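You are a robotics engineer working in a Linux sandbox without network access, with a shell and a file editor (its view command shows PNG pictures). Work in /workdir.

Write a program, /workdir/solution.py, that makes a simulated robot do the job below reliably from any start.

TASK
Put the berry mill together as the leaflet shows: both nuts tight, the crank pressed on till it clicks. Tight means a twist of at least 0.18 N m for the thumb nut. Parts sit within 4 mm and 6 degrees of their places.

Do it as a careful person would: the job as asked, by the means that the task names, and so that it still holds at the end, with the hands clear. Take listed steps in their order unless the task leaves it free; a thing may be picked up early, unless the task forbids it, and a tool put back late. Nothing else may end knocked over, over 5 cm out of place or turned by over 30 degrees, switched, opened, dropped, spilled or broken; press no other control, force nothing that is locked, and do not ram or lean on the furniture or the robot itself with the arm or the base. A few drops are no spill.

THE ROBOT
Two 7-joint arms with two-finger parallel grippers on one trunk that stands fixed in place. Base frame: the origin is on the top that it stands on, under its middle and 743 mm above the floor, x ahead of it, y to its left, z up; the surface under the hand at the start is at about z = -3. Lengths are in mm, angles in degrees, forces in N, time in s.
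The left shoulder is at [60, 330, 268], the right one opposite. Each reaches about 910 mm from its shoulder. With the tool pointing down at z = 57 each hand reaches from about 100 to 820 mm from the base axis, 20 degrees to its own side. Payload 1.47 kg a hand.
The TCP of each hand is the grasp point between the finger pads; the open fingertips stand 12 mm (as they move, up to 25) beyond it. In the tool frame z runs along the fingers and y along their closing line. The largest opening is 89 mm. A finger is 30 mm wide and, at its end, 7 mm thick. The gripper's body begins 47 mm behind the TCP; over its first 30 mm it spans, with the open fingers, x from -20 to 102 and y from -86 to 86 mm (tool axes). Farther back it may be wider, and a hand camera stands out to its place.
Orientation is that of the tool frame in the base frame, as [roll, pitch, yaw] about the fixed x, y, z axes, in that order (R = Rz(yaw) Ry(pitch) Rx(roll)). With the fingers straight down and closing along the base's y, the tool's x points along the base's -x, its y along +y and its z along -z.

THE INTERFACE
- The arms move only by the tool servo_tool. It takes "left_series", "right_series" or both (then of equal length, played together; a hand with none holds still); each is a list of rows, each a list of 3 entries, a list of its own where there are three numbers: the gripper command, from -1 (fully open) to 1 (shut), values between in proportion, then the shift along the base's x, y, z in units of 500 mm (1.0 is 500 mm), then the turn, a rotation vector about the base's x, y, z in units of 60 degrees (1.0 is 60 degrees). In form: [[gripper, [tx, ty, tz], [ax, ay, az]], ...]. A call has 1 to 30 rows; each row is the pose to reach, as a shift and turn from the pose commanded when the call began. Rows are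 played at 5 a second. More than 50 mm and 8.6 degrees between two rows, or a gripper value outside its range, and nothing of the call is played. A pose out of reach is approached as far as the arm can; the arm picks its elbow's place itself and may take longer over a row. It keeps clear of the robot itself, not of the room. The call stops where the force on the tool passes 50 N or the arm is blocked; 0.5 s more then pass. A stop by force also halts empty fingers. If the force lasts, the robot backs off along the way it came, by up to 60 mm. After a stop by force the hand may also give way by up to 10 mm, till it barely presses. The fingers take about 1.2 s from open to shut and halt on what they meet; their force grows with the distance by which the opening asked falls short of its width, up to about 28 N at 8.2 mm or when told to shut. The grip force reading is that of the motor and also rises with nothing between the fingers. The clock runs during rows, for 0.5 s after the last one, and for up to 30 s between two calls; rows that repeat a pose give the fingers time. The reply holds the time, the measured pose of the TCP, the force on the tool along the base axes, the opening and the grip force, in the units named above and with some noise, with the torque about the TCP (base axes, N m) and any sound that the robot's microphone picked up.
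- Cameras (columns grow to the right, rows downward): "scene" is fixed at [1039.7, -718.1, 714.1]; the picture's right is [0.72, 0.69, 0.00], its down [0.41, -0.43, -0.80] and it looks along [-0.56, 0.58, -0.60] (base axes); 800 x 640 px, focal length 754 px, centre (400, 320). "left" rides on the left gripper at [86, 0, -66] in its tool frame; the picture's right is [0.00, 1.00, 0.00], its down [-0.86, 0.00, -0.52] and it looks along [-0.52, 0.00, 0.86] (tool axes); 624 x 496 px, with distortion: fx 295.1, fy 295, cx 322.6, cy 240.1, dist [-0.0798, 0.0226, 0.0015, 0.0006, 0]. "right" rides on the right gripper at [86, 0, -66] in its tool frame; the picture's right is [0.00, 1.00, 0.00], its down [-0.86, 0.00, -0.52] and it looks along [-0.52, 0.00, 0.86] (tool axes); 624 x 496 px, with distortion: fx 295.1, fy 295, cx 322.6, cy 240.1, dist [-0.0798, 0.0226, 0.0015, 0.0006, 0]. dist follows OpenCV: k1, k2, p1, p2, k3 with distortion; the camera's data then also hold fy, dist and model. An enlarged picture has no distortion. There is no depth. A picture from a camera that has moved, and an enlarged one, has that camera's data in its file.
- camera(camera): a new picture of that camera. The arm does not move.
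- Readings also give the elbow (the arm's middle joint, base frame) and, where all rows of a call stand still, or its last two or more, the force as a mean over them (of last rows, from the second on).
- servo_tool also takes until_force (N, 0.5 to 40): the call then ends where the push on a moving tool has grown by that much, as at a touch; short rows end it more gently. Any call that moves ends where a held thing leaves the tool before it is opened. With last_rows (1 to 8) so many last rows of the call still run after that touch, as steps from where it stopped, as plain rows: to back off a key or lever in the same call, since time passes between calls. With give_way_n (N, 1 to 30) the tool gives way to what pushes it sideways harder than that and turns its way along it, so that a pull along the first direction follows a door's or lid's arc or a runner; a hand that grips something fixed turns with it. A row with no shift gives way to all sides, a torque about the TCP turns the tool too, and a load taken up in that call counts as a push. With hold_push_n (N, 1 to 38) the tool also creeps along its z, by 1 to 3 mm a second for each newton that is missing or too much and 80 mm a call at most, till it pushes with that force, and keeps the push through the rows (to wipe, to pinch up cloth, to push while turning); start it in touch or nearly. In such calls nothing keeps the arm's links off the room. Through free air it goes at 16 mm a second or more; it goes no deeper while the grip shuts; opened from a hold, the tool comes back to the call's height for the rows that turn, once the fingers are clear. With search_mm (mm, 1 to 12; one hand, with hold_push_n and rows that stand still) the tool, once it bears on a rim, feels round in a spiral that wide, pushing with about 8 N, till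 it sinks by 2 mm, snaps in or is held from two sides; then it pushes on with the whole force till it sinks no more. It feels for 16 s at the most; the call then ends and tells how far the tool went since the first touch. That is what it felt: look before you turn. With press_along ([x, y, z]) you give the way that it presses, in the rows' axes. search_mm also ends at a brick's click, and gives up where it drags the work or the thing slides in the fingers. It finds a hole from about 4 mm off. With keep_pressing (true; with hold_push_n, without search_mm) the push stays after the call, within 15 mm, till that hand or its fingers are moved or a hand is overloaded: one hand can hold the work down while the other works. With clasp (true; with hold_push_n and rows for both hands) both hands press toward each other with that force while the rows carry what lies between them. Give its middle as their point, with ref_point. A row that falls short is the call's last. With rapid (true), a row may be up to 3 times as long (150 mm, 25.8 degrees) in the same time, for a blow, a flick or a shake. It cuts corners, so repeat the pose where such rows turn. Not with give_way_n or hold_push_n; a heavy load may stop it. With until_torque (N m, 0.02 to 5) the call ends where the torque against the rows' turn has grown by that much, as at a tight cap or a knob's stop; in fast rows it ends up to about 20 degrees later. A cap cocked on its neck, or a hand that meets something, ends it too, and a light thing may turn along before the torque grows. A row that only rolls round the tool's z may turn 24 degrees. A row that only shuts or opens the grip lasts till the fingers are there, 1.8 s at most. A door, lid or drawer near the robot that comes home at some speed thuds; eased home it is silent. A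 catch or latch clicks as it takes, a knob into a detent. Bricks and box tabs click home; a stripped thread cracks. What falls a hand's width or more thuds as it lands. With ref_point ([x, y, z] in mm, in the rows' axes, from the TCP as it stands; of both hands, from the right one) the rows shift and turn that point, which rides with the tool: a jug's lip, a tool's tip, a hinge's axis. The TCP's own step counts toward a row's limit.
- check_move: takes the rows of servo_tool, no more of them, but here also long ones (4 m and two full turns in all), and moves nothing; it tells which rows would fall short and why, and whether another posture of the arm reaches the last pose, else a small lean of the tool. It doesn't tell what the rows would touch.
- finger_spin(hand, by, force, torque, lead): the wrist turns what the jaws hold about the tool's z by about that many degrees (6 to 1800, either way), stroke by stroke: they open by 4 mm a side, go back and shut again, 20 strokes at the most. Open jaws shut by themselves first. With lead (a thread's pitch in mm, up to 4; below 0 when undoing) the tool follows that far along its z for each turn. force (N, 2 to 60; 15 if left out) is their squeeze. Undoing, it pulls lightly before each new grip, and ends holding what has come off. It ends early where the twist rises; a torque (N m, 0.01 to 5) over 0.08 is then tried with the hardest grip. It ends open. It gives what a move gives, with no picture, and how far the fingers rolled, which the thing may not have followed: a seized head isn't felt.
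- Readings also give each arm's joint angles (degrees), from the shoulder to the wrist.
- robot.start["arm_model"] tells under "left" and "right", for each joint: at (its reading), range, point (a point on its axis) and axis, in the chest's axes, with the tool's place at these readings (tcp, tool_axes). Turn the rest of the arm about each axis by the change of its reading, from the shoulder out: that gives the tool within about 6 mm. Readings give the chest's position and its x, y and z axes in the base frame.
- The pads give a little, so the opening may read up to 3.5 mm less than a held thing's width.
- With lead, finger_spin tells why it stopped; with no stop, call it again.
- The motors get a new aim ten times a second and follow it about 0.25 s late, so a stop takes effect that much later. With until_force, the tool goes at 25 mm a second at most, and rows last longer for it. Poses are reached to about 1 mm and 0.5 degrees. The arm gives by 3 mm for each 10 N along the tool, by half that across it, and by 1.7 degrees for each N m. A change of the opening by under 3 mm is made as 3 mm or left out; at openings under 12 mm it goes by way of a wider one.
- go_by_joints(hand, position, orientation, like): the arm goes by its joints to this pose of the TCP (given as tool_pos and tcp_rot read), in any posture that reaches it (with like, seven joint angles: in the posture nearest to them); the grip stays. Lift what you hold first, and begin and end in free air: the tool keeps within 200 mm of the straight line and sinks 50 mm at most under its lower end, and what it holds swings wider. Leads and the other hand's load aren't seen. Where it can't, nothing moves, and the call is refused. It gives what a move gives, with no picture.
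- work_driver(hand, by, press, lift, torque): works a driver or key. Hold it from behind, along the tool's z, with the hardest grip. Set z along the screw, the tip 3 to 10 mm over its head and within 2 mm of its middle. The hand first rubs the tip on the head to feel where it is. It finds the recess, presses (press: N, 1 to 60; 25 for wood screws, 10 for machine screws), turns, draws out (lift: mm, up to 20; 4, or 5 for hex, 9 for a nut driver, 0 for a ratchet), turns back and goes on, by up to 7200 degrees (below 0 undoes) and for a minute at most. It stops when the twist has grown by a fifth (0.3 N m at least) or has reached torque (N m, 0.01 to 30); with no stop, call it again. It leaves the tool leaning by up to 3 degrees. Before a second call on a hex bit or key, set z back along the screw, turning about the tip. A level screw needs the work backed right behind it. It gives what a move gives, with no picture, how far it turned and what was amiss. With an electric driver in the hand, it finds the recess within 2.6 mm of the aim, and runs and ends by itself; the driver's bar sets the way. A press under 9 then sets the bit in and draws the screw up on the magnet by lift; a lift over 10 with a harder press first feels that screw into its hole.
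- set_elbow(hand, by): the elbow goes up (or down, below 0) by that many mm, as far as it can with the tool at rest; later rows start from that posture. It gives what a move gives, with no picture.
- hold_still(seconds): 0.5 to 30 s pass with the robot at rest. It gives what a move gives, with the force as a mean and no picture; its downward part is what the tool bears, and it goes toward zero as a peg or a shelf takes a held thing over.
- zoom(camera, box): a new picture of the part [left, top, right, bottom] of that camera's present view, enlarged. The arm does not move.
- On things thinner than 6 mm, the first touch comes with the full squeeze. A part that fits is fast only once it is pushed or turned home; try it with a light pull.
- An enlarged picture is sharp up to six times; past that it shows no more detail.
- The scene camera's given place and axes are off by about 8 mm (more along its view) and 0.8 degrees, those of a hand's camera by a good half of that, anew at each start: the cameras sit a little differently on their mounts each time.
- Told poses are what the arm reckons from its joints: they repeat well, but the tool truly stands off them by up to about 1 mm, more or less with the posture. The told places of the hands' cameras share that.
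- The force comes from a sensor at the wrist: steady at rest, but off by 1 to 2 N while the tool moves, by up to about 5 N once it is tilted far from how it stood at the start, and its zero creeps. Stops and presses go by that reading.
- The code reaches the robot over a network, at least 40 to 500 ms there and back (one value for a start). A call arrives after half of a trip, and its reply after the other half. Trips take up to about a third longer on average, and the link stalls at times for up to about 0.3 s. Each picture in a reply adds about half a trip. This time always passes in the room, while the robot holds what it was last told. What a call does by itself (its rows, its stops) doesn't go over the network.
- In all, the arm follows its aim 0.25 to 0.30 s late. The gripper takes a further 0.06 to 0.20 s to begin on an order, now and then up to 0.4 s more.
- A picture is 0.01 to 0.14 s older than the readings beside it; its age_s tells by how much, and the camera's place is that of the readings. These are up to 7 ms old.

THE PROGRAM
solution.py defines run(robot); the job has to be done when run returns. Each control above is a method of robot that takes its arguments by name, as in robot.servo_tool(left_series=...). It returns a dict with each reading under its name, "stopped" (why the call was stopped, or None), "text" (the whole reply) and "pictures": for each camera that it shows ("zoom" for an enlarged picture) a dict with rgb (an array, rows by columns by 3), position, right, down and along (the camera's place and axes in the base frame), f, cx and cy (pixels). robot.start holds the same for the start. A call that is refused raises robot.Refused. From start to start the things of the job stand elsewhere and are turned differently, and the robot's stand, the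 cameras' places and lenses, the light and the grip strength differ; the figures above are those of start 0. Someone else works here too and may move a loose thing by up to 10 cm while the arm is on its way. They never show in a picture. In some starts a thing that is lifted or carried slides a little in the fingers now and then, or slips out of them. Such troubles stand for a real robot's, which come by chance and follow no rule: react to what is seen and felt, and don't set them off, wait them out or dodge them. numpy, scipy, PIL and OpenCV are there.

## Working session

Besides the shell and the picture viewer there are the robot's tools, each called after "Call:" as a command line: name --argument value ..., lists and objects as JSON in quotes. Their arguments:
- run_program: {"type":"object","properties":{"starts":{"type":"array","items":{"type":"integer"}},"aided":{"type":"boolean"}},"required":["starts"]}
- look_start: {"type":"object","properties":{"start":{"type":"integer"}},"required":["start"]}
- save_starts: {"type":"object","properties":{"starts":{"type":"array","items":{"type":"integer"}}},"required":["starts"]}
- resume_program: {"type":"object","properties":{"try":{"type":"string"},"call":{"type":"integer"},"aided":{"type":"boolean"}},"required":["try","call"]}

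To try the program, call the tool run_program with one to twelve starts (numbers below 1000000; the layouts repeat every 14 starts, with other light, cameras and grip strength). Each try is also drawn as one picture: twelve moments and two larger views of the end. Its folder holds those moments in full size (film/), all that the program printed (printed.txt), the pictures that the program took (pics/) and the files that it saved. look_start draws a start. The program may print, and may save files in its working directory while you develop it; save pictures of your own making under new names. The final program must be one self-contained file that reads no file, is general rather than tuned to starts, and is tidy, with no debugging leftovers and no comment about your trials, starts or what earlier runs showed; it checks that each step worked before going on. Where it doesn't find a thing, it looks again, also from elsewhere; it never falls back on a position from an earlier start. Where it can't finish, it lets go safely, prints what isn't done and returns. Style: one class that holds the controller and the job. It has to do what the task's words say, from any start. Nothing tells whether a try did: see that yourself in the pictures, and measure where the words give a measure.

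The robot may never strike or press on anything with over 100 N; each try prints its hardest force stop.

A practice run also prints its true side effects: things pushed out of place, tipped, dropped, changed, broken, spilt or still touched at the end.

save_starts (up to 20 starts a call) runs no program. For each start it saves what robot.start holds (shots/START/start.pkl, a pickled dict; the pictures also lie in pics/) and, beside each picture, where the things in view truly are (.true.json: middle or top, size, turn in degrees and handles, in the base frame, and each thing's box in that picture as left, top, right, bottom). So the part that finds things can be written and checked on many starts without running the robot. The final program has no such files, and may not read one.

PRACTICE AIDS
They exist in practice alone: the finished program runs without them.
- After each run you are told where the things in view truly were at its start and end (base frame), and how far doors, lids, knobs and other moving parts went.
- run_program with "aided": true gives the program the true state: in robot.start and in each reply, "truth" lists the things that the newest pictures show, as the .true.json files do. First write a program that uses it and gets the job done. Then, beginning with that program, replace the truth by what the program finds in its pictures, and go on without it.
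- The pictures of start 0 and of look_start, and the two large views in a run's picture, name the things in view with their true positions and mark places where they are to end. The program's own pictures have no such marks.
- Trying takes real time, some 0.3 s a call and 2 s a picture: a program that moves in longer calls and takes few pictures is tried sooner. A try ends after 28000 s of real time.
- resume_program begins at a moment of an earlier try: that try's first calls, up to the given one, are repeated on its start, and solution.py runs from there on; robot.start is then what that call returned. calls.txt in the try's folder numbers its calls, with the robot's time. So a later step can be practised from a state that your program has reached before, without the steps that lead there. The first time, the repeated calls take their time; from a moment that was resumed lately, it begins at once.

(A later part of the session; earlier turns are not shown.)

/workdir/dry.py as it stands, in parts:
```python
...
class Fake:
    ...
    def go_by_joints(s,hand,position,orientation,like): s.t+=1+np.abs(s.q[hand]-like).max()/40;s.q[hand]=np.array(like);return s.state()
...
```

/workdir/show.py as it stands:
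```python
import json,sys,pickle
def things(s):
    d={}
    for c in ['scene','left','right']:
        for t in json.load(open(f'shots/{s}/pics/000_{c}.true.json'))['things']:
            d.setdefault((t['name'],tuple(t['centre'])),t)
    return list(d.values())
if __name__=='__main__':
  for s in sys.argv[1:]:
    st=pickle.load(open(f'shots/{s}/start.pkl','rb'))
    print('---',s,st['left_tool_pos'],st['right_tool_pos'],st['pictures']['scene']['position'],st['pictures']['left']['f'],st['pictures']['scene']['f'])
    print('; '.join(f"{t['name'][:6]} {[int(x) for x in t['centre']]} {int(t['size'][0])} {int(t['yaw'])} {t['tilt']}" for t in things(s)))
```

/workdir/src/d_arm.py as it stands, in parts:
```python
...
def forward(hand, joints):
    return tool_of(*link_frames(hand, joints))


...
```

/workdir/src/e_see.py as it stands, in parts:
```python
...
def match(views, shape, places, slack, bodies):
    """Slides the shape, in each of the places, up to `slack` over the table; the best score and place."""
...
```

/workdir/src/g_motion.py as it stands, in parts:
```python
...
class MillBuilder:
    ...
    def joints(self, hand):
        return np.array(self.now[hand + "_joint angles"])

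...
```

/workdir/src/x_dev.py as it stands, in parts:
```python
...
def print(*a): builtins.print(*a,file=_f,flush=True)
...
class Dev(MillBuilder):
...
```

```bash
cd /workdir && cat src/x_log.py src/x_dev.py mk.sh lg.sh ed.py ck.py
```

```text
import traceback
class Log(Dev):
    T=None;nchk=0
    def call(s,control,**k):
        s.ncall=getattr(s,'ncall',0)+1;t=time.time()
        if s.now['time_s']-getattr(s,'tstep',0)>520: raise TimeoutError('step too long')
        try: r=MillBuilder.call(s,control,**k)
        except s.robot.Refused as e: print(s.ncall,'REFUSED',control,e,np.round(k.get('position',0)),np.round(k.get('like',0)));raise
        except RuntimeError: s.line(control,k,s.now);raise
        s.simt=getattr(s,'simt',0)+time.time()-t
        if control!='zoom': s.line(control,k,r)
        return r
    def line(s,control,k,r):
        h=k.get('hand') or ('left' if 'left_series' in k else 'right')
        print(' .',s.ncall,control[:5],{a[:7]:(np.round(b,1).tolist() if isinstance(b,list) else b) for a,b in k.items() if 'series' not in a and a not in('position','orientation','like','hand')} or '','STOP' if r['stopped'] else '',h[0],r[h+'_tool_pos'],'F',r[h+'_force'],'w',r[h+'_grip_width'],'q',np.round(r[h+'_joint angles']).astype(int).tolist(),'DEV%d'%np.abs(s.joints(h)-k['like']).max() if 'like' in k and np.abs(s.joints(h)-k['like']).max()>6 else '',[l.replace('; the commanded pose is now the measured one','') for l in r['text'].split('\n') if not l.startswith(('left','right','time','chest'))] or '')
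    def look(s,camera,*a):
        v=MillBuilder.look(s,camera,*a);p=dict(s.now['pictures']['zoom']);p['rgb']=cv2.imencode('.png',p['rgb'])[1]
        s.lastraw=dict(camera=camera,picture=p,mount=s.mounts[camera],balls=np.vstack([s.figure(h,loaded=False) for h in HANDS]),table=v.table,truth=s.now.get('truth'),tool={h:s.tool(h) for h in HANDS},width={h:s.width(h) for h in HANDS},call=s.ncall)
        v.raw=s.lastraw;return v
    def err(s,kind,place):
        c=apply(place,build(kind.solids,s.scale).middle);T=[t for t in s.lastraw['truth'] or [] if NAMES[t['name']] is kind]
        if not T: return f'at {c.round(1)}'
        t=min(T,key=lambda t:np.linalg.norm(c-t['centre']));ax=place[:3,0]
        dy=(bearing(ax)-t['yaw']+45)%90-45
        return f"err {(c-t['centre']).round(1)} yaw {dy:.1f} tilt {t['tilt']}"
    def keep(s,tag,kind,before,after,without=None,**more):
        os.makedirs('chk',exist_ok=True);s.nchk+=1
        pickle.dump(dict(tag=tag,raw=s.lastraw,kind=kind.name,before=before,after=after,scale=s.scale,table=s.table,leaf=(s.leaflet.place,s.leaflet.scale),others=[(t.kind.name,t.place) for t in s.things if t is not without and not t.lost],**more),open(f'chk/{s.nchk:03}.pkl','wb'));return f'#{s.nchk}'
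    def wrap(s,name,hand,thing,*a):
        b=thing.place;SC.clear();res='ok'
        try: return getattr(MillBuilder,name)(s,hand,*a)
        except RuntimeError as e: res='FAIL '+str(e);raise
        finally: print(name,s.keep(name,thing.kind,b,thing.place,thing,hand=hand),thing.kind.name,res,'moved %.1f %.1f'%apart(b,thing.place),'sup',np.round(SC.get('sup',[]),2).tolist()[-6:],'agr',np.round(SC.get('agr',[0])[-1],2),s.err(thing.kind,thing.place))
    def sight(s,h,t,sp): return s.wrap('sight',h,t,t,sp)
    def check_hold(s,h): return s.wrap('check_hold',h,s.load[h])
    def seat_views(s,t,*a):
        for v in MillBuilder.seat_views(s,t,*a):
            SC.clear();print('seatview',s.keep('seat',t.kind,a[0],a[0],t));yield v
            print('   no: sup',np.round(SC.get('sup',[]),2).tolist(),'lost',t.lost,gap(np.eye(4),inverse(s.frame.place@s.sized(t.seats[len(t.seats)//2]))@t.place).round(1))
    def check_seat(s,t,h=None):
        r=MillBuilder.check_seat(s,t,h);print('check_seat',t.kind.name,'ok' if r else 'FAIL','sup',np.round(SC.get('sup',[]),2).tolist(),'off',gap(np.eye(4),inverse(s.frame.place@s.sized(t.seats[len(t.seats)//2]))@t.place).round(1),s.err(t.kind,t.place));return r
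    def check_neighbours(s,h):
        SC.clear()
        try: MillBuilder.check_neighbours(s,h)
        finally: print('neigh',s.keep('neigh',FRAME,s.frame.place,s.frame.place),[round(float(a),2) for a,b in SC.get('agr',[]) if b>.8])
    def candidates(s,kind,views,spots,others,downs):
        r=MillBuilder.candidates(s,kind,views,spots,others,downs)
        if views[0] not in s.views: print('close',s.keep('close',kind,r[0][1] if r else pose(spots[0]),r[0][1] if r else pose(spots[0])),kind.name,[round(float(x[0]),2) for x in r[:4]],s.err(kind,r[0][1]) if r else spots[0].round(),'up %.1f'%r[0][1][2,2] if r else '')
        return r
    def stamp(s,*a): print('==',*a,'| call',getattr(s,'ncall',0),'t',s.now['time_s'],'real',int(time.time()-s.t0),'sim',int(getattr(s,'simt',0)),'cpu',int(time.process_time()))
    def persist(s,step,*a,**k):
        s.stamp(step.__name__,a[0].name if a else '');s.tstep=s.now['time_s']
        st={k:v for k,v in s.__dict__.items() if k not in('robot','now','views','lastraw')}
        if step.__name__!='measure_mill': os.makedirs('st',exist_ok=True);Pk(open(f'st/{getattr(s,"ncall",0)}.pkl','wb')).dump((st,s.robot.start['pictures'] and {c:{k:(v if k!='rgb' else np.zeros(v.shape[:2]+(0,))) for k,v in p.items()} for c,p in s.robot.start['pictures'].items()}))
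        return MillBuilder.persist(s,step,*a,**k)
    def calibrate(s,*a):
        MillBuilder.calibrate(s,*a);print('calib table %.1f scale %.3f'%(s.table,s.scale),s.err(FRAME,s.frame.place),[(t['foot_top_z'][0],t['size'][0]/200) for t in s.lastraw['truth'] or [] if t['name']=='mill frame'])
    def begin(s,ways,**k):
        w=MillBuilder.begin(s,ways,**k);print('begin',w.hand,'cost %.1f'%w.cost,'open %.0f'%w.opening,'z',w.chain[-1][:3,2].round(2));return w
    def choose_site(s):
        r=MillBuilder.choose_site(s);print(f'SITE {s.frame.place[:2,3].round()},{bearing(s.frame.place[:3,0]):.0f}->'+(f'{r[:2,3].round()},{bearing(r[:3,0]):.0f}' if r is not None else 'none'));return r
    def lay(s,w): print('LAY',w.path.places[-1][:3,3].round());MillBuilder.lay(s,w)
KINDS={k.name:k for k in [*NAMES.values(),FULL_CRADLE]}
class Pk(pickle.Pickler):
    def persistent_id(s,o):
        if o is Record: return ('R',)
        if type(o) is Record:
            for k in KINDS.values():
                if o is k: return ('k',k.name)
                if o in k.pinches: return ('g',k.name,k.pinches.index(o))
class Un(pickle.Unpickler):
    def persistent_load(s,p): return Record if p[0]=='R' else KINDS[p[1]] if p[0]=='k' else KINDS[p[1]].pinches[p[2]]
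SC={}
_refine,_agreement=refine,agreement
def refine(*a,**k):
    r=_refine(*a,**k);SC.setdefault('sup',[]).append(r[1]);return r
def agreement(*a,**k):
    r=_agreement(*a,**k);SC.setdefault('agr',[]).append(r);return r
def run(robot):
    m=Log(robot);m.t0=time.time()
    try: m.build_mill()
    except Exception: print(traceback.format_exc());builtins.print('CRASH')
    m.stamp('end')

import pickle,time,builtins,os
_f=open('dev.txt' if os.path.exists('printed.txt') or 'runs' in os.getcwd() else '/dev/stdout','a') if 'runs' in os.getcwd() or os.path.exists('printed.txt') else __import__('sys').stdout
def print(*a): builtins.print(*a,file=_f,flush=True)
NAMES={'mill frame':FRAME,'juice pan':PAN,'long-shafted roller':LONG_ROLLER,'short-shafted roller':SHORT_ROLLER,'bearing cap':CAP,'thumb nut':NUT,'wooden hopper':HOPPER,'crank':CRANK,'roller cradle':CRADLE,'leaflet':LEAFLET}
def true_place(t,s,z0):
    k=NAMES[t['name']];c=np.array(t['centre'],float)
    sh=build(k.solids,s if k is not LEAFLET else t['size'][0]/420)
    R=turn(Z,t['yaw'])
    if k in(LONG_ROLLER,SHORT_ROLLER): R=turn(Z,t['yaw']+90)
    if k is CRANK: R=turn(Z,t['yaw']-90)@turn(X,90)
    return sh,moved(R,c-R[:3,:3]@sh.middle)
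class Dev(MillBuilder):
    quiet=False
    def __init__(s,robot):
        cv2.setNumThreads(1)
        if 'left_tool_pos' not in robot.start: robot.start.update(robot.hold_still(seconds=.5))
        MillBuilder.__init__(s,robot)
    def call(s,control,**k):
        t=time.time()
        try: r=MillBuilder.call(s,control,**k)
        except s.robot.Refused as e: print('REFUSED',control,e,np.round(k.get('position',0)),np.round(k.get('like',0)));raise
        h=k.get('hand') or ('left' if 'left_series' in k else 'right' if 'right_series' in k else getattr(s,'lasth','right'));s.lasth=h
        if 'left_tool_pos' in r and not s.quiet:
            print(control[:5],{a:(np.round(b).astype(int).tolist() if isinstance(b,list) else b) for a,b in k.items() if 'series' not in a and a not in('position','orientation','like','hand')},'STOP' if r['stopped'] else '',h[0],r[h+'_tool_pos'],r[h+'_tcp_rot'],'F',r[h+'_force'],'M',r[h+'_moment'],'w',r[h+'_grip_width'],r[h+'_grasp_force'],'q',np.round(r[h+'_joint angles']).astype(int).tolist(),[l for l in r['text'].split('\n') if not l.startswith(('left','right','time','chest'))])
        return r
    def look(s,camera,*a):
        v=MillBuilder.look(s,camera,*a);s.raw=getattr(s,'raw',[]);v.no=len(s.raw)
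        s.raw.append(dict(camera=camera,picture=s.now['pictures']['zoom'],balls=np.vstack([s.figure(h,loaded=False) for h in HANDS]),truth=s.now.get('truth'),full=not a,tool={h:s.tool(h) for h in HANDS}));return v
    def truth(s,T):
        f=[t for t in T if t['name']=='mill frame'][0];s.scale=f['size'][0]/200;s.table=f['foot_top_z'][0]
        s.things=[]
        for t in T:
            sh,p=true_place(t,s.scale,s.table);s.things.append(Record(kind=NAMES[t['name']],shape=sh,place=p,seat=None,seats=None,hold=None,grip=None,lost=False,tried=[]))
        s.frame=s.of(FRAME)[0];s.frame.seat=np.eye(4);s.things.sort(key=lambda t:t is not s.frame);s.room=fixtures(s.table)
        s.wall=shift(y=2000);s.floor=130
        for l in s.of(LEAFLET): s.room.append((build([box((-3000,3000),(100,400),(-800,2000),WHITE)]),l.place));s.wall=l.place@shift(y=100)
        for h in HANDS: s.choose_rest(h)
    def of(s,k): return [t for t in s.things if t.kind is k]
    def shot(s,h,tag,box=None):
        r=s.robot.zoom(camera=h,box=box) if box else s.robot.camera(camera=h)
        c=dict(list(r['pictures'].values())[0]);c['tag']=tag;c['hand']=h;c['tool']=s.tool(h) if h in HANDS else None;c['truth']=r.get('truth');c['width']=s.width(h) if h in HANDS else 0
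        s.log=getattr(s,'log',[])+[c];pickle.dump(s.log,open('log.pkl','wb'));return c
    def zoomat(s,h,tag,P,rad):
        c=s.tool(h)@CAMERA_MOUNT if h in HANDS else None
        if h in HANDS: d=apply(inverse(c),P);f,cx,cy,W,H=285,322.6,240.1,624,496
        else:
            c=s.robot.start['pictures']['scene'];d=np.array([c['right'],c['down'],c['along']])@(P-np.array(c['position']));f,cx,cy,W,H=c['f'],400,320,800,640
        u,v=d[:2]/d[2]*f+[cx,cy];r=f*rad/d[2]
        return s.shot(h,tag,[int(max(0,u-r*1.25)),int(max(0,v-r)),int(min(W,u+r*1.25)),int(min(H,v+r))])
    def tour(s,h,tag,P,rad,views):
        for az,el,d in views:
            T=looking_at(P,d,az,el);o=s.free_ways(h,[Record(chain=np.array([T]),opening=s.width(h),cost=0)],s.bodies())
            if not o: print('skip',tag,az,el);continue
            try: s.travel(h,o[0].joints[0])
            except RuntimeError as e: print(e);continue
            s.call('hold_still',seconds=.5);s.zoomat(h,tag,P,rad)
    def alltruth(s):
        T={}
        for c in('scene','left','right'):
            for t in s.robot.camera(camera=c)['truth']: T[t['name'],tuple(t['centre'])]=t
        return list(T.values())
#!/bin/bash
# mk.sh EXPERIMENT : builds a dev solution.py
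cd /workdir/src; cat a_head.py b_solid.py c_parts.py d_arm.py $(ls e_see.py 2>/dev/null) g_motion.py f_look.py h_handle.py $(ls i_job.py 2>/dev/null) x_dev.py $1 > ../solution.py
#!/bin/bash
# lg.sh RUN : short digest of each start's log
for d in $(ls -d runs/$1_start* | sort -t t -k3 -n); do echo "## $d"; grep -E "^(== end|Trouble|Giving|Not done|The mill|SITE|LAY|[A-Za-z]*Error|.*REFUSED)|FAIL" $d/dev.txt | grep -v "^sight.*FAIL" | uniq -c | sed 's/^ *1 //; s/^ *//' | cut -c1-${2:-130}; done
def sub(path,a,b,count=1):
    path='/workdir/src/'+path+'.py'
    s=open(path).read()
    assert s.count(a)>=1,(path,a)
    open(path,'w').write(s.replace(a,b,count))
def between(path,a,b,new):
    """replace from the start of a up to (not including) b"""
    path='/workdir/src/'+path+'.py'
    s=open(path).read();i=s.index(a);j=s.index(b,i+1) if b else len(s)
    open(path,'w').write(s[:i]+new+s[j:])
exec(open('solution.py').read())
import sys,glob
from mont import mont
def rec(run,n):
    D=pickle.load(open(glob.glob(f'runs/{run}/chk/{n:03}.pkl')[0],'rb'));r=D['raw'];p=dict(r['picture']);p['rgb']=cv2.imdecode(p['rgb'],1)
    v=make_view(r['camera'],p,r['mount'],r['balls']);v.table=r['table'];v.rgb=p['rgb']
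    D=Record(**D);D.v=v;D.k=KINDS[D.kind];D.shape=build(D.k.solids,D.scale)
    D.oth=fixtures(D.table)[1:]+[(build(LEAFLET.solids,D.leaf[1]),D.leaf[0])]+[(build(KINDS[k].solids,D.scale),q) for k,q in D.others]
    D.T=[t for t in r['truth'] or [] if NAMES[t['name']] is D.k];D.n=n
    return D
def err(D,place):
    c=apply(place,D.shape.middle)
    return min((c-t['centre'] for t in D.T),key=np.linalg.norm).round(1) if D.T else None
def draw(v,bodies,others=()):
    im=np.sqrt(v.rgb[...,::-1]*255.).astype(np.uint8).copy()
    for sh,p in bodies:
        loc=inverse(v.place)@p;pts,n=edge_points(v,sh,loc,list(others),5.)
        for q in project(v,apply(loc,pts)): cv2.circle(im,(int(q[0]*8),int(q[1]*8)),7,(0,255,255),-1,shift=3)
    return im
if __name__=='__main__' and len(sys.argv)>2 and sys.argv[0]=='ck.py':
    ims=[]
    for n in sys.argv[2:]:
        D=rec(sys.argv[1],int(n.rstrip('br')));im=draw(D.v,[] if n[-1]=='r' else [(D.shape,D.before if n[-1]=='b' else D.after)],D.oth);cv2.putText(im,f'{n} {D.tag}',(4,20),0,.7,(255,255,0),2);ims.append(im)
    mont(ims,'v/a.png',2 if len(ims)<5 else 3,624 if len(ims)<5 else 450)
```

```bash
cd /workdir && cp -r src src_ctx6 && ./lg.sh 025 120 | head -150
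```

```text
## runs/025_start0
check_seat nut FAIL sup [0.47, 0.4, 0.37, 0.4, 0.98, 0.51, 0.43] off [-1.4 -4.2  1.7 -0.4  1.2  0.3] err [-0.1  0.6 -0.5
Trouble: the nut is not in its seat.
7 Trouble: the nut is stuck.
Giving up: a step keeps failing.
Not done: nut, nut, hopper, crank, pressing the crank on.
== end | call 342 t 749.1 real 1001 sim 867 cpu 56
## runs/025_start1
SITE [244. 313.],-94->[444. 213.],-94
LAY [355.   0.  -0.]
LAY [310.  90.  -0.]
LAY [181.  34.  -0.]
Trouble: no hand finds a free way to the work.
LAY [169.  34.  -0.]
The mill is put together.
== end | call 512 t 1357.5 real 1614 sim 1414 cpu 106
## runs/025_start2
116 REFUSED go_by_joints it found no way there; nothing moved [ 462. -100.  197.] [ 24.  -2.   1. 127.  16.  52. 101.]
117 REFUSED servo_tool row 1 steps farther than a row can; nothing moved 0 0
Trouble: row 1 steps farther than a row can; nothing moved.
LAY [490. 180.  11.]
118 REFUSED go_by_joints it found no way there; nothing moved [501. 175. 152.] [ 46.  36.   0.  82.  12.  52. 130.]
119 REFUSED servo_tool row 1 steps farther than a row can; nothing moved 0 0
Trouble: row 1 steps farther than a row can; nothing moved.
LAY [490. 180.  11.]
120 REFUSED go_by_joints it found no way there; nothing moved [496. 176. 149.] [ 47.  36.   0.  83.  12.  52. 130.]
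121 REFUSED servo_tool row 1 steps farther than a row can; nothing moved 0 0
Trouble: row 1 steps farther than a row can; nothing moved.
LAY [490. 180.  11.]
122 REFUSED go_by_joints it found no way there; nothing moved [555. 134. 177.] [ 41.  37.  -1.  76.  12.  59. 124.]
123 REFUSED servo_tool row 1 steps farther than a row can; nothing moved 0 0
Trouble: row 1 steps farther than a row can; nothing moved.
LAY [490. 180.  11.]
124 REFUSED go_by_joints it found no way there; nothing moved [493. 172. 155.] [ 47.  34.   0.  85.  12.  52. 130.]
125 REFUSED servo_tool row 1 steps farther than a row can; nothing moved 0 0
Trouble: row 1 steps farther than a row can; nothing moved.
LAY [490. 180.  11.]
126 REFUSED go_by_joints it found no way there; nothing moved [498. 166. 152.] [ 46.  34.   0.  85.  12.  51. 129.]
127 REFUSED servo_tool row 1 steps farther than a row can; nothing moved 0 0
Trouble: row 1 steps farther than a row can; nothing moved.
LAY [490. 180.  11.]
128 REFUSED go_by_joints it found no way there; nothing moved [493. 175. 148.] [ 47.  35.   0.  84.  12.  51. 130.]
129 REFUSED servo_tool row 1 steps farther than a row can; nothing moved 0 0
Trouble: row 1 steps farther than a row can; nothing moved.
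LAY [490. 180.  11.]
130 REFUSED go_by_joints it found no way there; nothing moved [512. 167. 157.] [ 45.  36.  -0.  81.  12.  54. 129.]
131 REFUSED servo_tool row 1 steps farther than a row can; nothing moved 0 0
Trouble: row 1 steps farther than a row can; nothing moved.
Giving up: a step keeps failing.
LAY [490. 180.  11.]
132 REFUSED go_by_joints it found no way there; nothing moved [494. 166. 155.] [ 46.  33.   0.  86.  12.  51. 130.]
133 REFUSED servo_tool row 1 steps farther than a row can; nothing moved 0 0
LAY [490. 180.  11.]
134 REFUSED go_by_joints it found no way there; nothing moved [508. 166. 147.] [ 45.  36.  -0.  83.  12.  52. 129.]
135 REFUSED servo_tool row 1 steps farther than a row can; nothing moved 0 0
Not done: short roller, long roller, cap, cap, nut, nut, hopper, crank, pressing the crank on.
== end | call 137 t 213.6 real 341 sim 194 cpu 50
## runs/025_start3
SITE [427.  69.],50->[377. 119.],50
Trouble: the pan slipped out of the fingers.
Trouble: the pan stopped the open fingers.
Trouble: the short roller slid in the fingers.
Trouble: the short roller has slipped out of the fingers.
Trouble: no hand finds a free way to the work.
LAY [ 400. -135.    9.]
Trouble: the short roller slid in the fingers.
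Trouble: the short roller has slipped out of the fingers.
Trouble: the nut slipped out of the fingers.
LAY [531. 264.   4.]
LAY [535. 277.   4.]
LAY [531. 264.   4.]
LAY [535. 277.   4.]
LAY [531. 264.   4.]
Trouble: the nut cannot be picked up for fitting.
LAY [539. 276.   4.]
Trouble: the nut slipped out of the fingers.
The mill is put together.
== end | call 688 t 1479.9 real 1788 sim 1521 cpu 143
## runs/025_start5
SITE [481.  83.],-165->[481.  83.],-145
The mill is put together.
== end | call 405 t 1151.3 real 1407 sim 1213 cpu 87
## runs/025_start6
The mill is put together.
== end | call 413 t 1061.9 real 1375 sim 1235 cpu 61
## runs/025_start7
70 REFUSED go_by_joints it found no way there; nothing moved [  92. -417.  544.] [-36. -52.  -3.  97.  -9. 132. -29.]
SITE [404.  14.],46->[354. 114.],46
LAY [ 310. -302.   -2.]
LAY [265. 225.  -2.]
The mill is put together.
== end | call 489 t 1211.7 real 1510 sim 1311 cpu 92
## runs/025_start8
Trouble: the short roller does not go into its seat.
LAY [670. -45.  16.]
Trouble: the short roller does not go into its seat.
LAY [670. -45.  16.]
Trouble: the short roller does not go into its seat.
LAY [580. -45.  16.]
Trouble: the short roller does not go into its seat.
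LAY [580. -45.  16.]
Trouble: the short roller does not go into its seat.
LAY [670. -45.  16.]
Trouble: the short roller slipped out of the fingers.
Trouble: the short roller does not go into its seat.
LAY [580. -45.  16.]
Trouble: the short roller does not go into its seat.
Giving up: a step keeps failing.
LAY [670. -45.  16.]
Not done: short roller, long roller, cap, cap, nut, nut, hopper, crank, pressing the crank on.
== end | call 433 t 644.0 real 825 sim 703 cpu 55
## runs/025_start9
SITE [157. -66.],-108->[257. -66.],-128
## runs/025_start10
## runs/025_start11
Trouble: the hopper does not go into its seat.
LAY [ 310. -270.   -1.]
LAY [754.   4.   9.]
The mill is put together.
== end | call 450 t 1250.8 real 1544 sim 1401 cpu 65
## runs/025_start12
SITE [ 355. -199.],-85->[ 455. -199.],-85
Trouble: no hand finds a free way to the work.
LAY [ 658. -315.   -6.]
Trouble: the pan slipped out of the fingers.
The mill is put together.
== end | call 448 t 1165.9 real 1593 sim 1374 cpu 102
```

```bash
cd /workdir && for s in 9 10; do ls runs/025_start$s; tail -3 runs/025_start$s/dev.txt | cut -c1-250; tail -3 runs/025_start$s/calls.txt | cut -c1-200; cat runs/025_start$s/printed.txt | tail -5; done; free -m; df -h /workdir | tail -1; du -sh runs; cat /sys/fs/cgroup/memory.max /sys/fs/cgroup/memory.peak 2>/dev/null; cat /sys/fs/cgroup/memory.events 2>/dev/null
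```

```text
calls.txt
chk
dev.txt
film
film.png
pics
printed.txt
solution.py
st
close #8 nut [0.76, 0.44, 0.28] err [ 0.6  0.  -1.1] yaw 17.9 tilt 0 up 1.0
== place_frame  | call 72 t 137.1 real 213 sim 119 cpu 33
SITE [157. -66.],-108->[257. -66.],-128
70 132.4 s zoom
71 137.1 s go_by_joints
72 137.2 s zoom
calls.txt
dev.txt
film
film.png
pics
printed.txt
solution.py
 . 35 go_by   r [362.1, -320.4, 265.3] F [-0.2, -0.3, 0.0] w 88.8 q [-28, -38, 28, 140, 9, 76, 72]  
 . 36 go_by   r [153.5, 34.9, 219.4] F [-0.1, 0.2, -0.2] w 88.8 q [13, -25, 57, 130, 19, 71, 142]  
 . 39 go_by   r [368.9, -4.7, 268.2] F [-0.2, 0.4, -0.3] w 88.8 q [35, 0, 9, 109, 5, 78, 36] DEV8 
39 75.7 s go_by_joints
40 76.2 s zoom
41 76.9 s zoom
               total        used        free      shared  buff/cache   available
Mem:            3984         348        3498          13         364        3636
Swap:              0           0           0
/dev/vda        252G  3.9G   78G   5% /
2.3G	runs
```

```bash
cd /workdir && dmesg 2>/dev/null | grep -i -E "oom|killed" | tail -5; cat dry.py | head -80; cat dall.sh; cat off.py | head -40
```

```text
import sys,pickle,time
exec(open('solution.py').read())
from show import things
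ROOMS=pickle.load(open('rooms.pkl','rb'))
class Refused(Exception): pass
class Fake:
    Refused=Refused
    def __init__(s,st):
        s.start=st;s.q={h:np.array(st[h+'_joint angles']) for h in HANDS};s.w={h:89. for h in HANDS};s.n=0;s.t=0
        st.update(s.state())
    def state(s,stop=None,text=''):
        d=dict(stopped=stop,text=text);s.n+=1
        for h in HANDS:
            T=forward(h,s.q[h])[0]
            d.update({h+'_tool_pos':T[:3,3].tolist(),h+'_tcp_rot':Rotation.from_matrix(T[:3,:3]).as_euler('xyz',degrees=True).tolist(),h+'_joint angles':s.q[h].tolist(),h+'_grip_width':s.w[h],h+'_force':[0,0,0]})
        return d
    def go_by_joints(s,hand,position,orientation,like): s.t+=1+np.abs(s.q[hand]-like).max()/40;s.q[hand]=np.array(like);return s.state()
    def servo_tool(s,**k):
        h='left' if 'left_series' in k else 'right';rows=k[h+'_series'];assert 1<=len(rows)<=30;T0=s.m.aim[h];last=np.zeros(6)
        for g,t,a in rows:
            st=np.r_[np.array(t)*500,np.array(a)*60];assert np.linalg.norm((st-last)[:3])<=50 and apart(nudge(st),nudge(last))[1]<=8.6,(st,last);last=st
            T=pose(T0[:3,3]+st[:3],nudge(st)[:3,:3]@T0[:3,:3]);q,ok=solve_joints(h,T[None],s.q[h][None]);s.q[h]=q[0]
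        if not ok[0]: print('  SHORT',h,apart(forward(h,q)[0],T),q.round())
        s.t+=len(rows)*.2+.5
        s.w[h]=(1-g)/2*89
        if g==1 and s.m.gw: s.w[h]=s.m.gw
        return s.state('touch' if k.get('until_force')==3 and s.m.tch else None,'heard: snap' if 'hold_push_n' in k and 'search_mm' not in k else '')
    def finger_spin(s,hand,by,**k):
        s.k=getattr(s,'k',0)+1;s.w[hand]=37.
        for a in (.3,.3,.4):
            q,ok=solve_joints(hand,(forward(hand,s.q[hand])[0]@turn(Z,by*a))[None],s.q[hand][None]);s.q[hand]=q[0]
            if not ok[0]: print('  SHORT spin')
        return s.state('torque asked for' if s.k%2==0 else None)
class Dry(Dev):
    gw=0;tch=False
    def call(s,c,**k): return MillBuilder.call(s,c,**k)
    def survey(s):
        s.truth(things(s.no));R=ROOMS[s.no%14 or 14];s.things=[t for t in s.things if t.kind is not LEAFLET]
        s.outline,s.wall=R['outline'],R['wall'];s.room=fixtures(s.table)+[(build(LEAFLET.solids,R['ls']),R['leaf']),(build([box((-3000,3000),(R['wallbox'],900),(-5,2000),WHITE)]),s.wall)]
        for h in HANDS: s.choose_rest(h)
        s.floor=s.table+105
    def sight(s,*a): pass
    def check_neighbours(s,*a): pass
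    def check_hold(s,*a): pass
    def find_again(s,t): t.lost=False
    def check_seat(s,t,h=None):
        t.seat=t.seats[len(t.seats)//2];t.place=s.frame.place@s.sized(t.seat);t.lost=False;return True
    def reach_for(s,w):
        s.gw=w.grip.width*s.scale;MillBuilder.reach_for(s,w);s.say(f'{w.thing.kind.name[:4]}:{w.hand[0]}{w.cost:.1f}')
    def lay(s,w): s.say(f'LAY{w.path.places[-1][:2,3].round().astype(int)}');MillBuilder.lay(s,w)
    def choose_site(s):
        r=MillBuilder.choose_site(s);s.say(f'SITE {s.frame.place[:2,3].round()},{bearing(s.frame.place[:3,0]):.0f}->'+(f'{r[:2,3].round()},{bearing(r[:3,0]):.0f}' if r is not None else 'none'));return r
    def press_crank(s): s.gw=0;s.tch=True;MillBuilder.press_crank(s)
    def say(s,x): builtins.print(x,f'({time.time()-s.t0:.0f})',end=' ',flush=True)
if __name__=='__main__':
  for no in map(int,sys.argv[1:]):
    r=Fake(pickle.load(open(f'shots/{no}/start.pkl','rb')));m=Dry(r);r.m=m;m.no=no;m.t0=time.time();m.say(f'== {no}')
    m.build_mill();print('   calls',r.n,'robot time',int(r.t),'cpu',int(time.time()-m.t0))
cd /workdir; ./mk.sh x0.py; export OMP_NUM_THREADS=1 OPENBLAS_NUM_THREADS=1
timeout 560 python dry.py 14 1 2 3 4 5 6 > o1.txt 2>&1 & timeout 560 python dry.py 7 8 9 10 11 12 13 > o2.txt 2>&1; wait; cat o1.txt o2.txt | uniq | cut -c1-420
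exec(open('solution.py').read())
from show import things
import sys,glob
RUNS={s:f'runs/022_start{s}' for s in (14,1,4,5,6,7,10,11,12,13)}|{s:f'runs/020_start{s}' for s in (0,2,3,8,9)}
def load(s):
    D=pickle.load(open(RUNS[s]+'/views.pkl','rb'));st=pickle.load(open(f'shots/{s}/start.pkl','rb'));m=Dev(Record(start=st))
    V=[make_view(r['camera'],r['picture'],np.eye(4),r['balls']) for r in D['raw']];m.tints=D['tints']
    for v,r in zip(V,D['raw']): v.table=m.table_colour(v.camera);v.rgb=r['picture']['rgb'];v.tool=r['tool']
    m.views=[V[i] for i in D['views']];m.leaflet=D['leaflet'];m.scale=.96;m.floor=150
    m.frame=Record(kind=FRAME,shape=build(FRAME.solids,.96),place=D['frame'],seat=None,hold=None,lost=False,tried=[],grip=None);m.things=[m.frame]
    m.T=things(s);return m,[V[i] for i in D['studies'] if V[i].camera!='scene']
def draw(v,bodies,crop=None):
    im=np.sqrt(v.rgb[...,::-1]*255.).astype(np.uint8).copy()
    for sh,p in bodies:
        loc=inverse(v.place)@p;pts,n=edge_points(v,sh,loc,[b for b in bodies if b[1] is not p],3.)
        for q in project(v,apply(loc,pts)): cv2.circle(im,(int(q[0]*8),int(q[1]*8)),5,(0,255,255),-1,shift=3)
    return im
def ready(s):
    m,st=load(s);f=[t for t in m.T if t['name']=='mill frame'][0];m.f=f
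    m.calibrate(st);m.tell_front(st);m.calibrate(st,f['foot_top_z'][0]+121.4*f['size'][0]/200);m.st=st;return m
```

```bash
cd /workdir && grep -n "" runs/025_start2/dev.txt | sed -n '/== fit short/,/REFUSED/p' | cut -c1-200 | head -40
```

```text
89:== fit short roller | call 103 t 179.5 real 275 sim 170 cpu 40
90: . 104 servo   r [588.9, -49.4, 148.6] F [-0.4, -0.6, 0.1] w 63.2 q [27, 32, 2, 86, -3, 66, -30]  
91: . 105 go_by   r [694.2, 17.7, 154.1] F [-0.9, -0.4, -0.4] w 63.2 q [32, 57, 2, 45, -16, 74, -105]  
92:begin right cost 0.7 open 64 z [ 0.21 -0.16 -0.97]
93:neigh #20 [0.86, 0.93, 0.99, 0.99, 0.96, 0.89]
94:sight #21 short roller ok moved 0.6 0.4 sup [0.77] agr [0.94 1.  ] err [-0.1  1.5 -0.4] yaw -0.0 tilt 90
95: . 108 servo   r [706.9, 7.8, 94.9] F [-0.8, -0.7, -0.2] w 63.2 q [31, 60, 2, 49, -17, 66, -105]  
96:sight #22 short roller ok moved 1.9 0.3 sup [0.73] agr [0.9 1. ] err [ 1.3  0.3 -0.4] yaw -0.3 tilt 90
97: . 110 servo {'until_f': 8}  r [721.0, -2.8, 37.5] F [-0.9, -0.5, 0.0] w 63.2 q [30, 67, 2, 46, -17, 62, -105]  
98:sight #23 short roller ok moved 0.2 0.4 sup [0.74] agr [0.84 1.  ] err [ 1.4  0.2 -0.3] yaw 0.1 tilt 90
99: . 112 servo   r [720.8, -2.8, 37.5] F [-1.0, -0.6, 0.3] w 37.5 q [30, 67, 2, 46, -17, 62, -105]  
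100: . 113 servo {'until_f': 12}  r [720.4, -3.6, 57.1] F [-0.8, -0.5, -1.8] w 37.5 q [29, 65, 2, 46, -17, 64, -106]  
101: . 114 servo   r [696.6, 15.1, 154.0] F [-1.0, -0.7, -1.4] w 37.5 q [31, 56, 3, 46, -17, 73, -106]  
102:check_hold #24 short roller ok moved 3.5 1.6 sup [0.75, 0.5, 0.43, 0.64, 0.58, 0.8] agr [0.73 1.  ] err [ 3.9 -1.9 -3.7] yaw -4.9 tilt 89
103:116 REFUSED go_by_joints it found no way there; nothing moved [ 462. -100.  197.] [ 24.  -2.   1. 127.  16.  52. 101.]
```

```bash
cd /workdir && cat > t30.py <<'E'
import re,glob,numpy as np
for f in sorted(glob.glob('runs/02[345]_start*/dev.txt')):
    last={}
    for l in open(f):
        m=re.match(r" \. (\d+) (\w+) .*? ([lr]) \[.*?\] F .*? w ([\d.]+) q (\[.*?\])",l)
        if m:
            q=np.array(eval(m[5]));h=m[3]
            if m[2]=='go_by' and h in last and abs(q-last[h]).max()>170: print(f[5:17],m[1],'w',m[4],(q-last[h]).tolist())
            last[h]=q
        if 'REFUSED go_by' in l and 'start2/' not in f: print(f[5:17],l.strip()[:150],last)
E
python t30.py | awk '{print}' | head -60
```

```text
023_start4/d 18 w 88.8 [-18, 8, -3, 2, 5, -9, -197]
023_start4/d 22 w 88.8 [29, 12, -2, 2, -2, -13, 199]
023_start4/d 25 w 88.8 [-1, -23, 6, 23, -4, -1, -173]
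023_start4/d 43 w 88.8 [-48, 40, 0, -67, -2, 28, 194]
023_start6/d 17 w 88.8 [36, 37, 0, -36, 6, -8, -233]
023_start6/d 25 w 88.8 [50, 44, 7, -60, 2, 16, -185]
023_start6/d 40 w 88.8 [16, 26, -7, -8, -4, -22, 187]
023_start6/d 78 w 88.8 [35, 37, 2, -35, 6, -9, -234]
024_start4/d 18 w 88.8 [-17, 8, -3, 1, 5, -9, -197]
024_start4/d 25 w 88.8 [8, -34, 2, 13, -16, 18, 190]
024_start4/d 28 w 88.8 [-3, 31, 0, -9, 5, -21, -180]
024_start4/d 31 w 88.8 [0, 7, -6, -13, -2, 12, 218]
024_start4/d 99 w 39.2 [-11, -6, 2, 5, 0, 2, 171]
024_start4/d 354 w 47.2 [-25, 28, 7, -21, 0, -6, 247]
024_start6/d 17 w 88.8 [36, 37, 0, -35, 6, -8, -233]
024_start6/d 25 w 88.8 [48, 45, 8, -62, 0, 16, -185]
024_start6/d 40 w 88.8 [14, 26, -5, -7, -5, -22, 187]
024_start6/d 179 w 37.9 [130, -4, -7, 26, 1, -31, -266]
024_start6/d 216 w 37.9 [37, 38, -1, -36, 7, -9, -234]
024_start6/d 222 w 37.9 [10, 15, -29, -2, -15, -5, -184]
024_start6/d 349 w 37.9 [36, 38, 1, -36, 6, -9, -234]
024_start6/d 466 w 37.9 [36, 38, 1, -36, 6, -8, -233]
024_start6/d 487 w 88.8 [-18, -6, 5, 3, 11, -3, 188]
024_start6/d 572 w 37.9 [-28, 12, -42, -19, -32, 19, -261]
024_start6/d 588 w 37.9 [35, 37, 3, -35, 6, -9, -233]
024_start6/d 675 w 37.9 [9, -26, -3, 44, 19, -32, 210]
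024_start6/d 710 w 37.9 [35, 38, 2, -36, 6, -9, -233]
024_start6/d 712 w 37.9 [31, 18, -19, -17, 35, 5, 173]
024_start6/d 814 w 88.8 [-37, -31, -3, 46, -1, -20, 239]
024_start6/d 823 w 37.9 [34, 38, 2, -36, 6, -9, -233]
025_start0/d 25 w 88.9 [39, 7, 6, -32, 2, 33, -222]
025_start0/d 52 w 88.9 [-32, 40, -39, -63, 30, 25, 202]
025_start0/d 58 w 88.9 [-21, 78, -3, -79, 5, -8, -264]
025_start0/d 329 w 49.3 [-3, -1, 4, -9, -1, 10, -179]
025_start1/d 84 w 26.4 [19, 13, 2, -12, -1, 0, -234]
025_start1/d 397 w 24.0 [-20, 7, 1, -20, 0, 13, 187]
025_start1/d 473 w 20.8 [6, 4, -1, -7, 11, 15, 253]
025_start1/d 491 w 36.4 [9, -10, -2, 32, -12, -38, -197]
025_start1/d 494 w 0.0 [-5, 1, 1, -9, 4, 10, 263]
025_start11/ 25 w 88.7 [39, -2, 4, -8, -19, 2, -249]
025_start11/ 39 w 88.7 [-33, -2, -5, -23, 0, 33, 227]
025_start11/ 81 w 12.7 [40, 6, 11, -54, 3, 36, 263]
025_start11/ 116 w 34.7 [-34, 24, 1, -25, 0, 3, -213]
025_start11/ 135 w 61.1 [34, -43, -1, 47, 1, -6, 213]
025_start11/ 146 w 34.7 [-29, 45, 0, -52, -2, 8, -210]
025_start11/ 217 w 23.9 [-17, -11, 0, 6, 0, 4, -231]
025_start11/ 317 w 7.1 [31, -30, -2, 36, -22, 13, 186]
025_start11/ 353 w 32.9 [4, -2, -3, -9, 1, 11, -181]
025_start11/ 398 w 45.9 [-20, -14, -1, 17, 66, -20, 218]
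025_start12/ 28 w 88.8 [62, 59, -56, -50, -29, 12, -192]
025_start12/ 62 w 88.8 [31, 0, 2, 4, -5, -12, 247]
025_start12/ 138 w 13.3 [45, -55, -35, 47, 2, 10, 214]
025_start12/ 265 w 50.0 [-16, -44, -5, 69, 16, -19, 212]
025_start12/ 431 w 0.0 [1, -69, -3, 71, 1, -51, 177]
025_start2/d 31 w 88.8 [-5, 23, -2, -5, -4, -18, -210]
025_start2/d 49 w 0.0 [-11, 16, -3, -17, 3, 5, 244]
025_start3/d 28 w 88.8 [-1, 30, -4, 5, 6, -35, -181]
025_start3/d 126 w 0.0 [-29, 0, 27, -12, -2, 18, 174]
025_start3/d 248 w 0.0 [18, -46, 3, 58, -3, -20, 229]
025_start3/d 259 w 62.0 [10, 71, 3, -75, 18, 8, -263]
```

```bash
cd /workdir && cat > src/x12.py <<'E'
def run(robot):
    m=Dev(robot);h='right';q0=m.joints(h);builtins.print(q0,m.joints('left'))
    def go(q):
        tool=forward(h,q)[0];a=Rotation.from_matrix(tool[:3,:3]).as_euler('xyz',degrees=True)
        try: r=robot.go_by_joints(hand=h,position=tool[:3,3].tolist(),orientation=a.tolist(),like=list(map(float,q)));builtins.print('ok',np.round(q),np.round(r[h+'_joint angles']),r['stopped']);return True
        except robot.Refused as e: builtins.print('refused',np.round(q),e);return False
    goal=np.array([24,-2,1,127,16,52,101.])
    for q in (goal,np.r_[goal[:6],q0[6]],np.r_[q0[:6],goal[6]],np.r_[goal[:6],0],(q0+goal)/2,q0+(0,-5,0,5,0,0,0)):
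        if go(q):
            if not go(q0): break
E
./mk.sh x12.py; grep -n "^11[0-9]" runs/025_start2/calls.txt
```

```text
110:110 190.9 s servo_tool
111:111 191.0 s zoom
112:112 194.0 s servo_tool
113:113 195.6 s servo_tool
114:114 198.1 s servo_tool
115:115 198.2 s zoom
116:116 210.6 s go_by_joints
117:117 213.6 s go_by_joints
```

Call:
resume_program --try "025_start2" --call 115 --aided true

```text
start 2: the program ran to its end; ended at 218 s after 10 calls; force stops 0; side effects: bc idle is still touched; picture: runs/026_start2/film.png
truly, at the start (base frame, mm): mill frame middle [482.0, -92.0, 63.0], turned 94.0 degrees; juice pan middle [342.0, 125.0, 10.0], turned -15.0 degrees; long-shafted roller middle [755.0, 60.0, 19.0], turned 53.0 degrees; short-shafted roller middle [723.0, -6.0, 19.0], turned 53.0 degrees; bearing cap middle [668.0, -223.0, 6.0], turned 8.0 degrees; bearing cap middle [749.0, -132.0, 6.0], turned 136.0 degrees; wooden hopper middle [136.0, 7.0, 37.0], turned 175.0 degrees; thumb nut middle [649.0, -309.0, 1.0], turned 115.0 degrees; thumb nut middle [676.0, -134.0, 1.0], turned 77.0 degrees; crank middle [270.0, -92.0, 4.0], turned 169.0 degrees; leaflet middle [535.0, -443.0, 118.0], turned 175.0 degrees
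truly, at the end (base frame, mm): mill frame middle [482.0, -92.0, 63.0], turned 94.0 degrees; juice pan middle [499.0, -93.0, 25.0], turned 94.0 degrees; long-shafted roller middle [755.0, 60.0, 19.0], turned 53.0 degrees; short-shafted roller middle [699.0, 13.0, 135.0], turned 59.0 degrees; bearing cap middle [668.0, -223.0, 6.0], turned 8.0 degrees; bearing cap middle [749.0, -132.0, 6.0], turned 136.0 degrees; wooden hopper middle [136.0, 7.0, 37.0], turned 175.0 degrees; thumb nut middle [649.0, -309.0, 1.0], turned 115.0 degrees; thumb nut middle [676.0, -134.0, 1.0], turned 77.0 degrees; crank middle [270.0, -92.0, 4.0], turned 169.0 degrees; roller cradle middle [746.0, 24.0, 3.0], turned 143.0 degrees
[  31.3   56.5    2.9   46.   -16.6   72.9 -106. ] [-68.  -49.9  -1.2 150.   -1.2  80.    1.5]
refused [ 24.  -2.   1. 127.  16.  52. 101.] it found no way there; nothing moved
ok [  24.   -2.    1.  127.   16.   52. -106.] [  21.   -2.    4.  127.   16.   52. -106.] None
ok [  31.   56.    3.   46.  -17.   73. -106.] [  32.   56.    2.   47.  -16.   72. -106.] None
refused [ 31.  56.   3.  46. -17.  73. 101.] it found no way there; nothing moved
ok [ 24.  -2.   1. 127.  16.  52.   0.] [ 27.  -2.  -2. 127.  16.  52.   0.] None
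ok [  31.   56.    3.   46.  -17.   73. -106.] [  30.   57.    5.   46.  -18.   73. -106.] None
ok [28. 27.  2. 86. -0. 62. -2.] [29. 27. -0. 86.  1. 63. -3.] None
ok [  31.   56.    3.   46.  -17.   73. -106.] [  30.   56.    5.   46.  -19.   73. -105.] None
ok [  31.   52.    3.   51.  -17.   73. -106.] [  30.   52.    6.   51.  -19.   73. -105.] None
ok [  31.   56.    3.   46.  -17.   73. -106.] [  30.   56.    6.   46.  -19.   73. -105.] None
```

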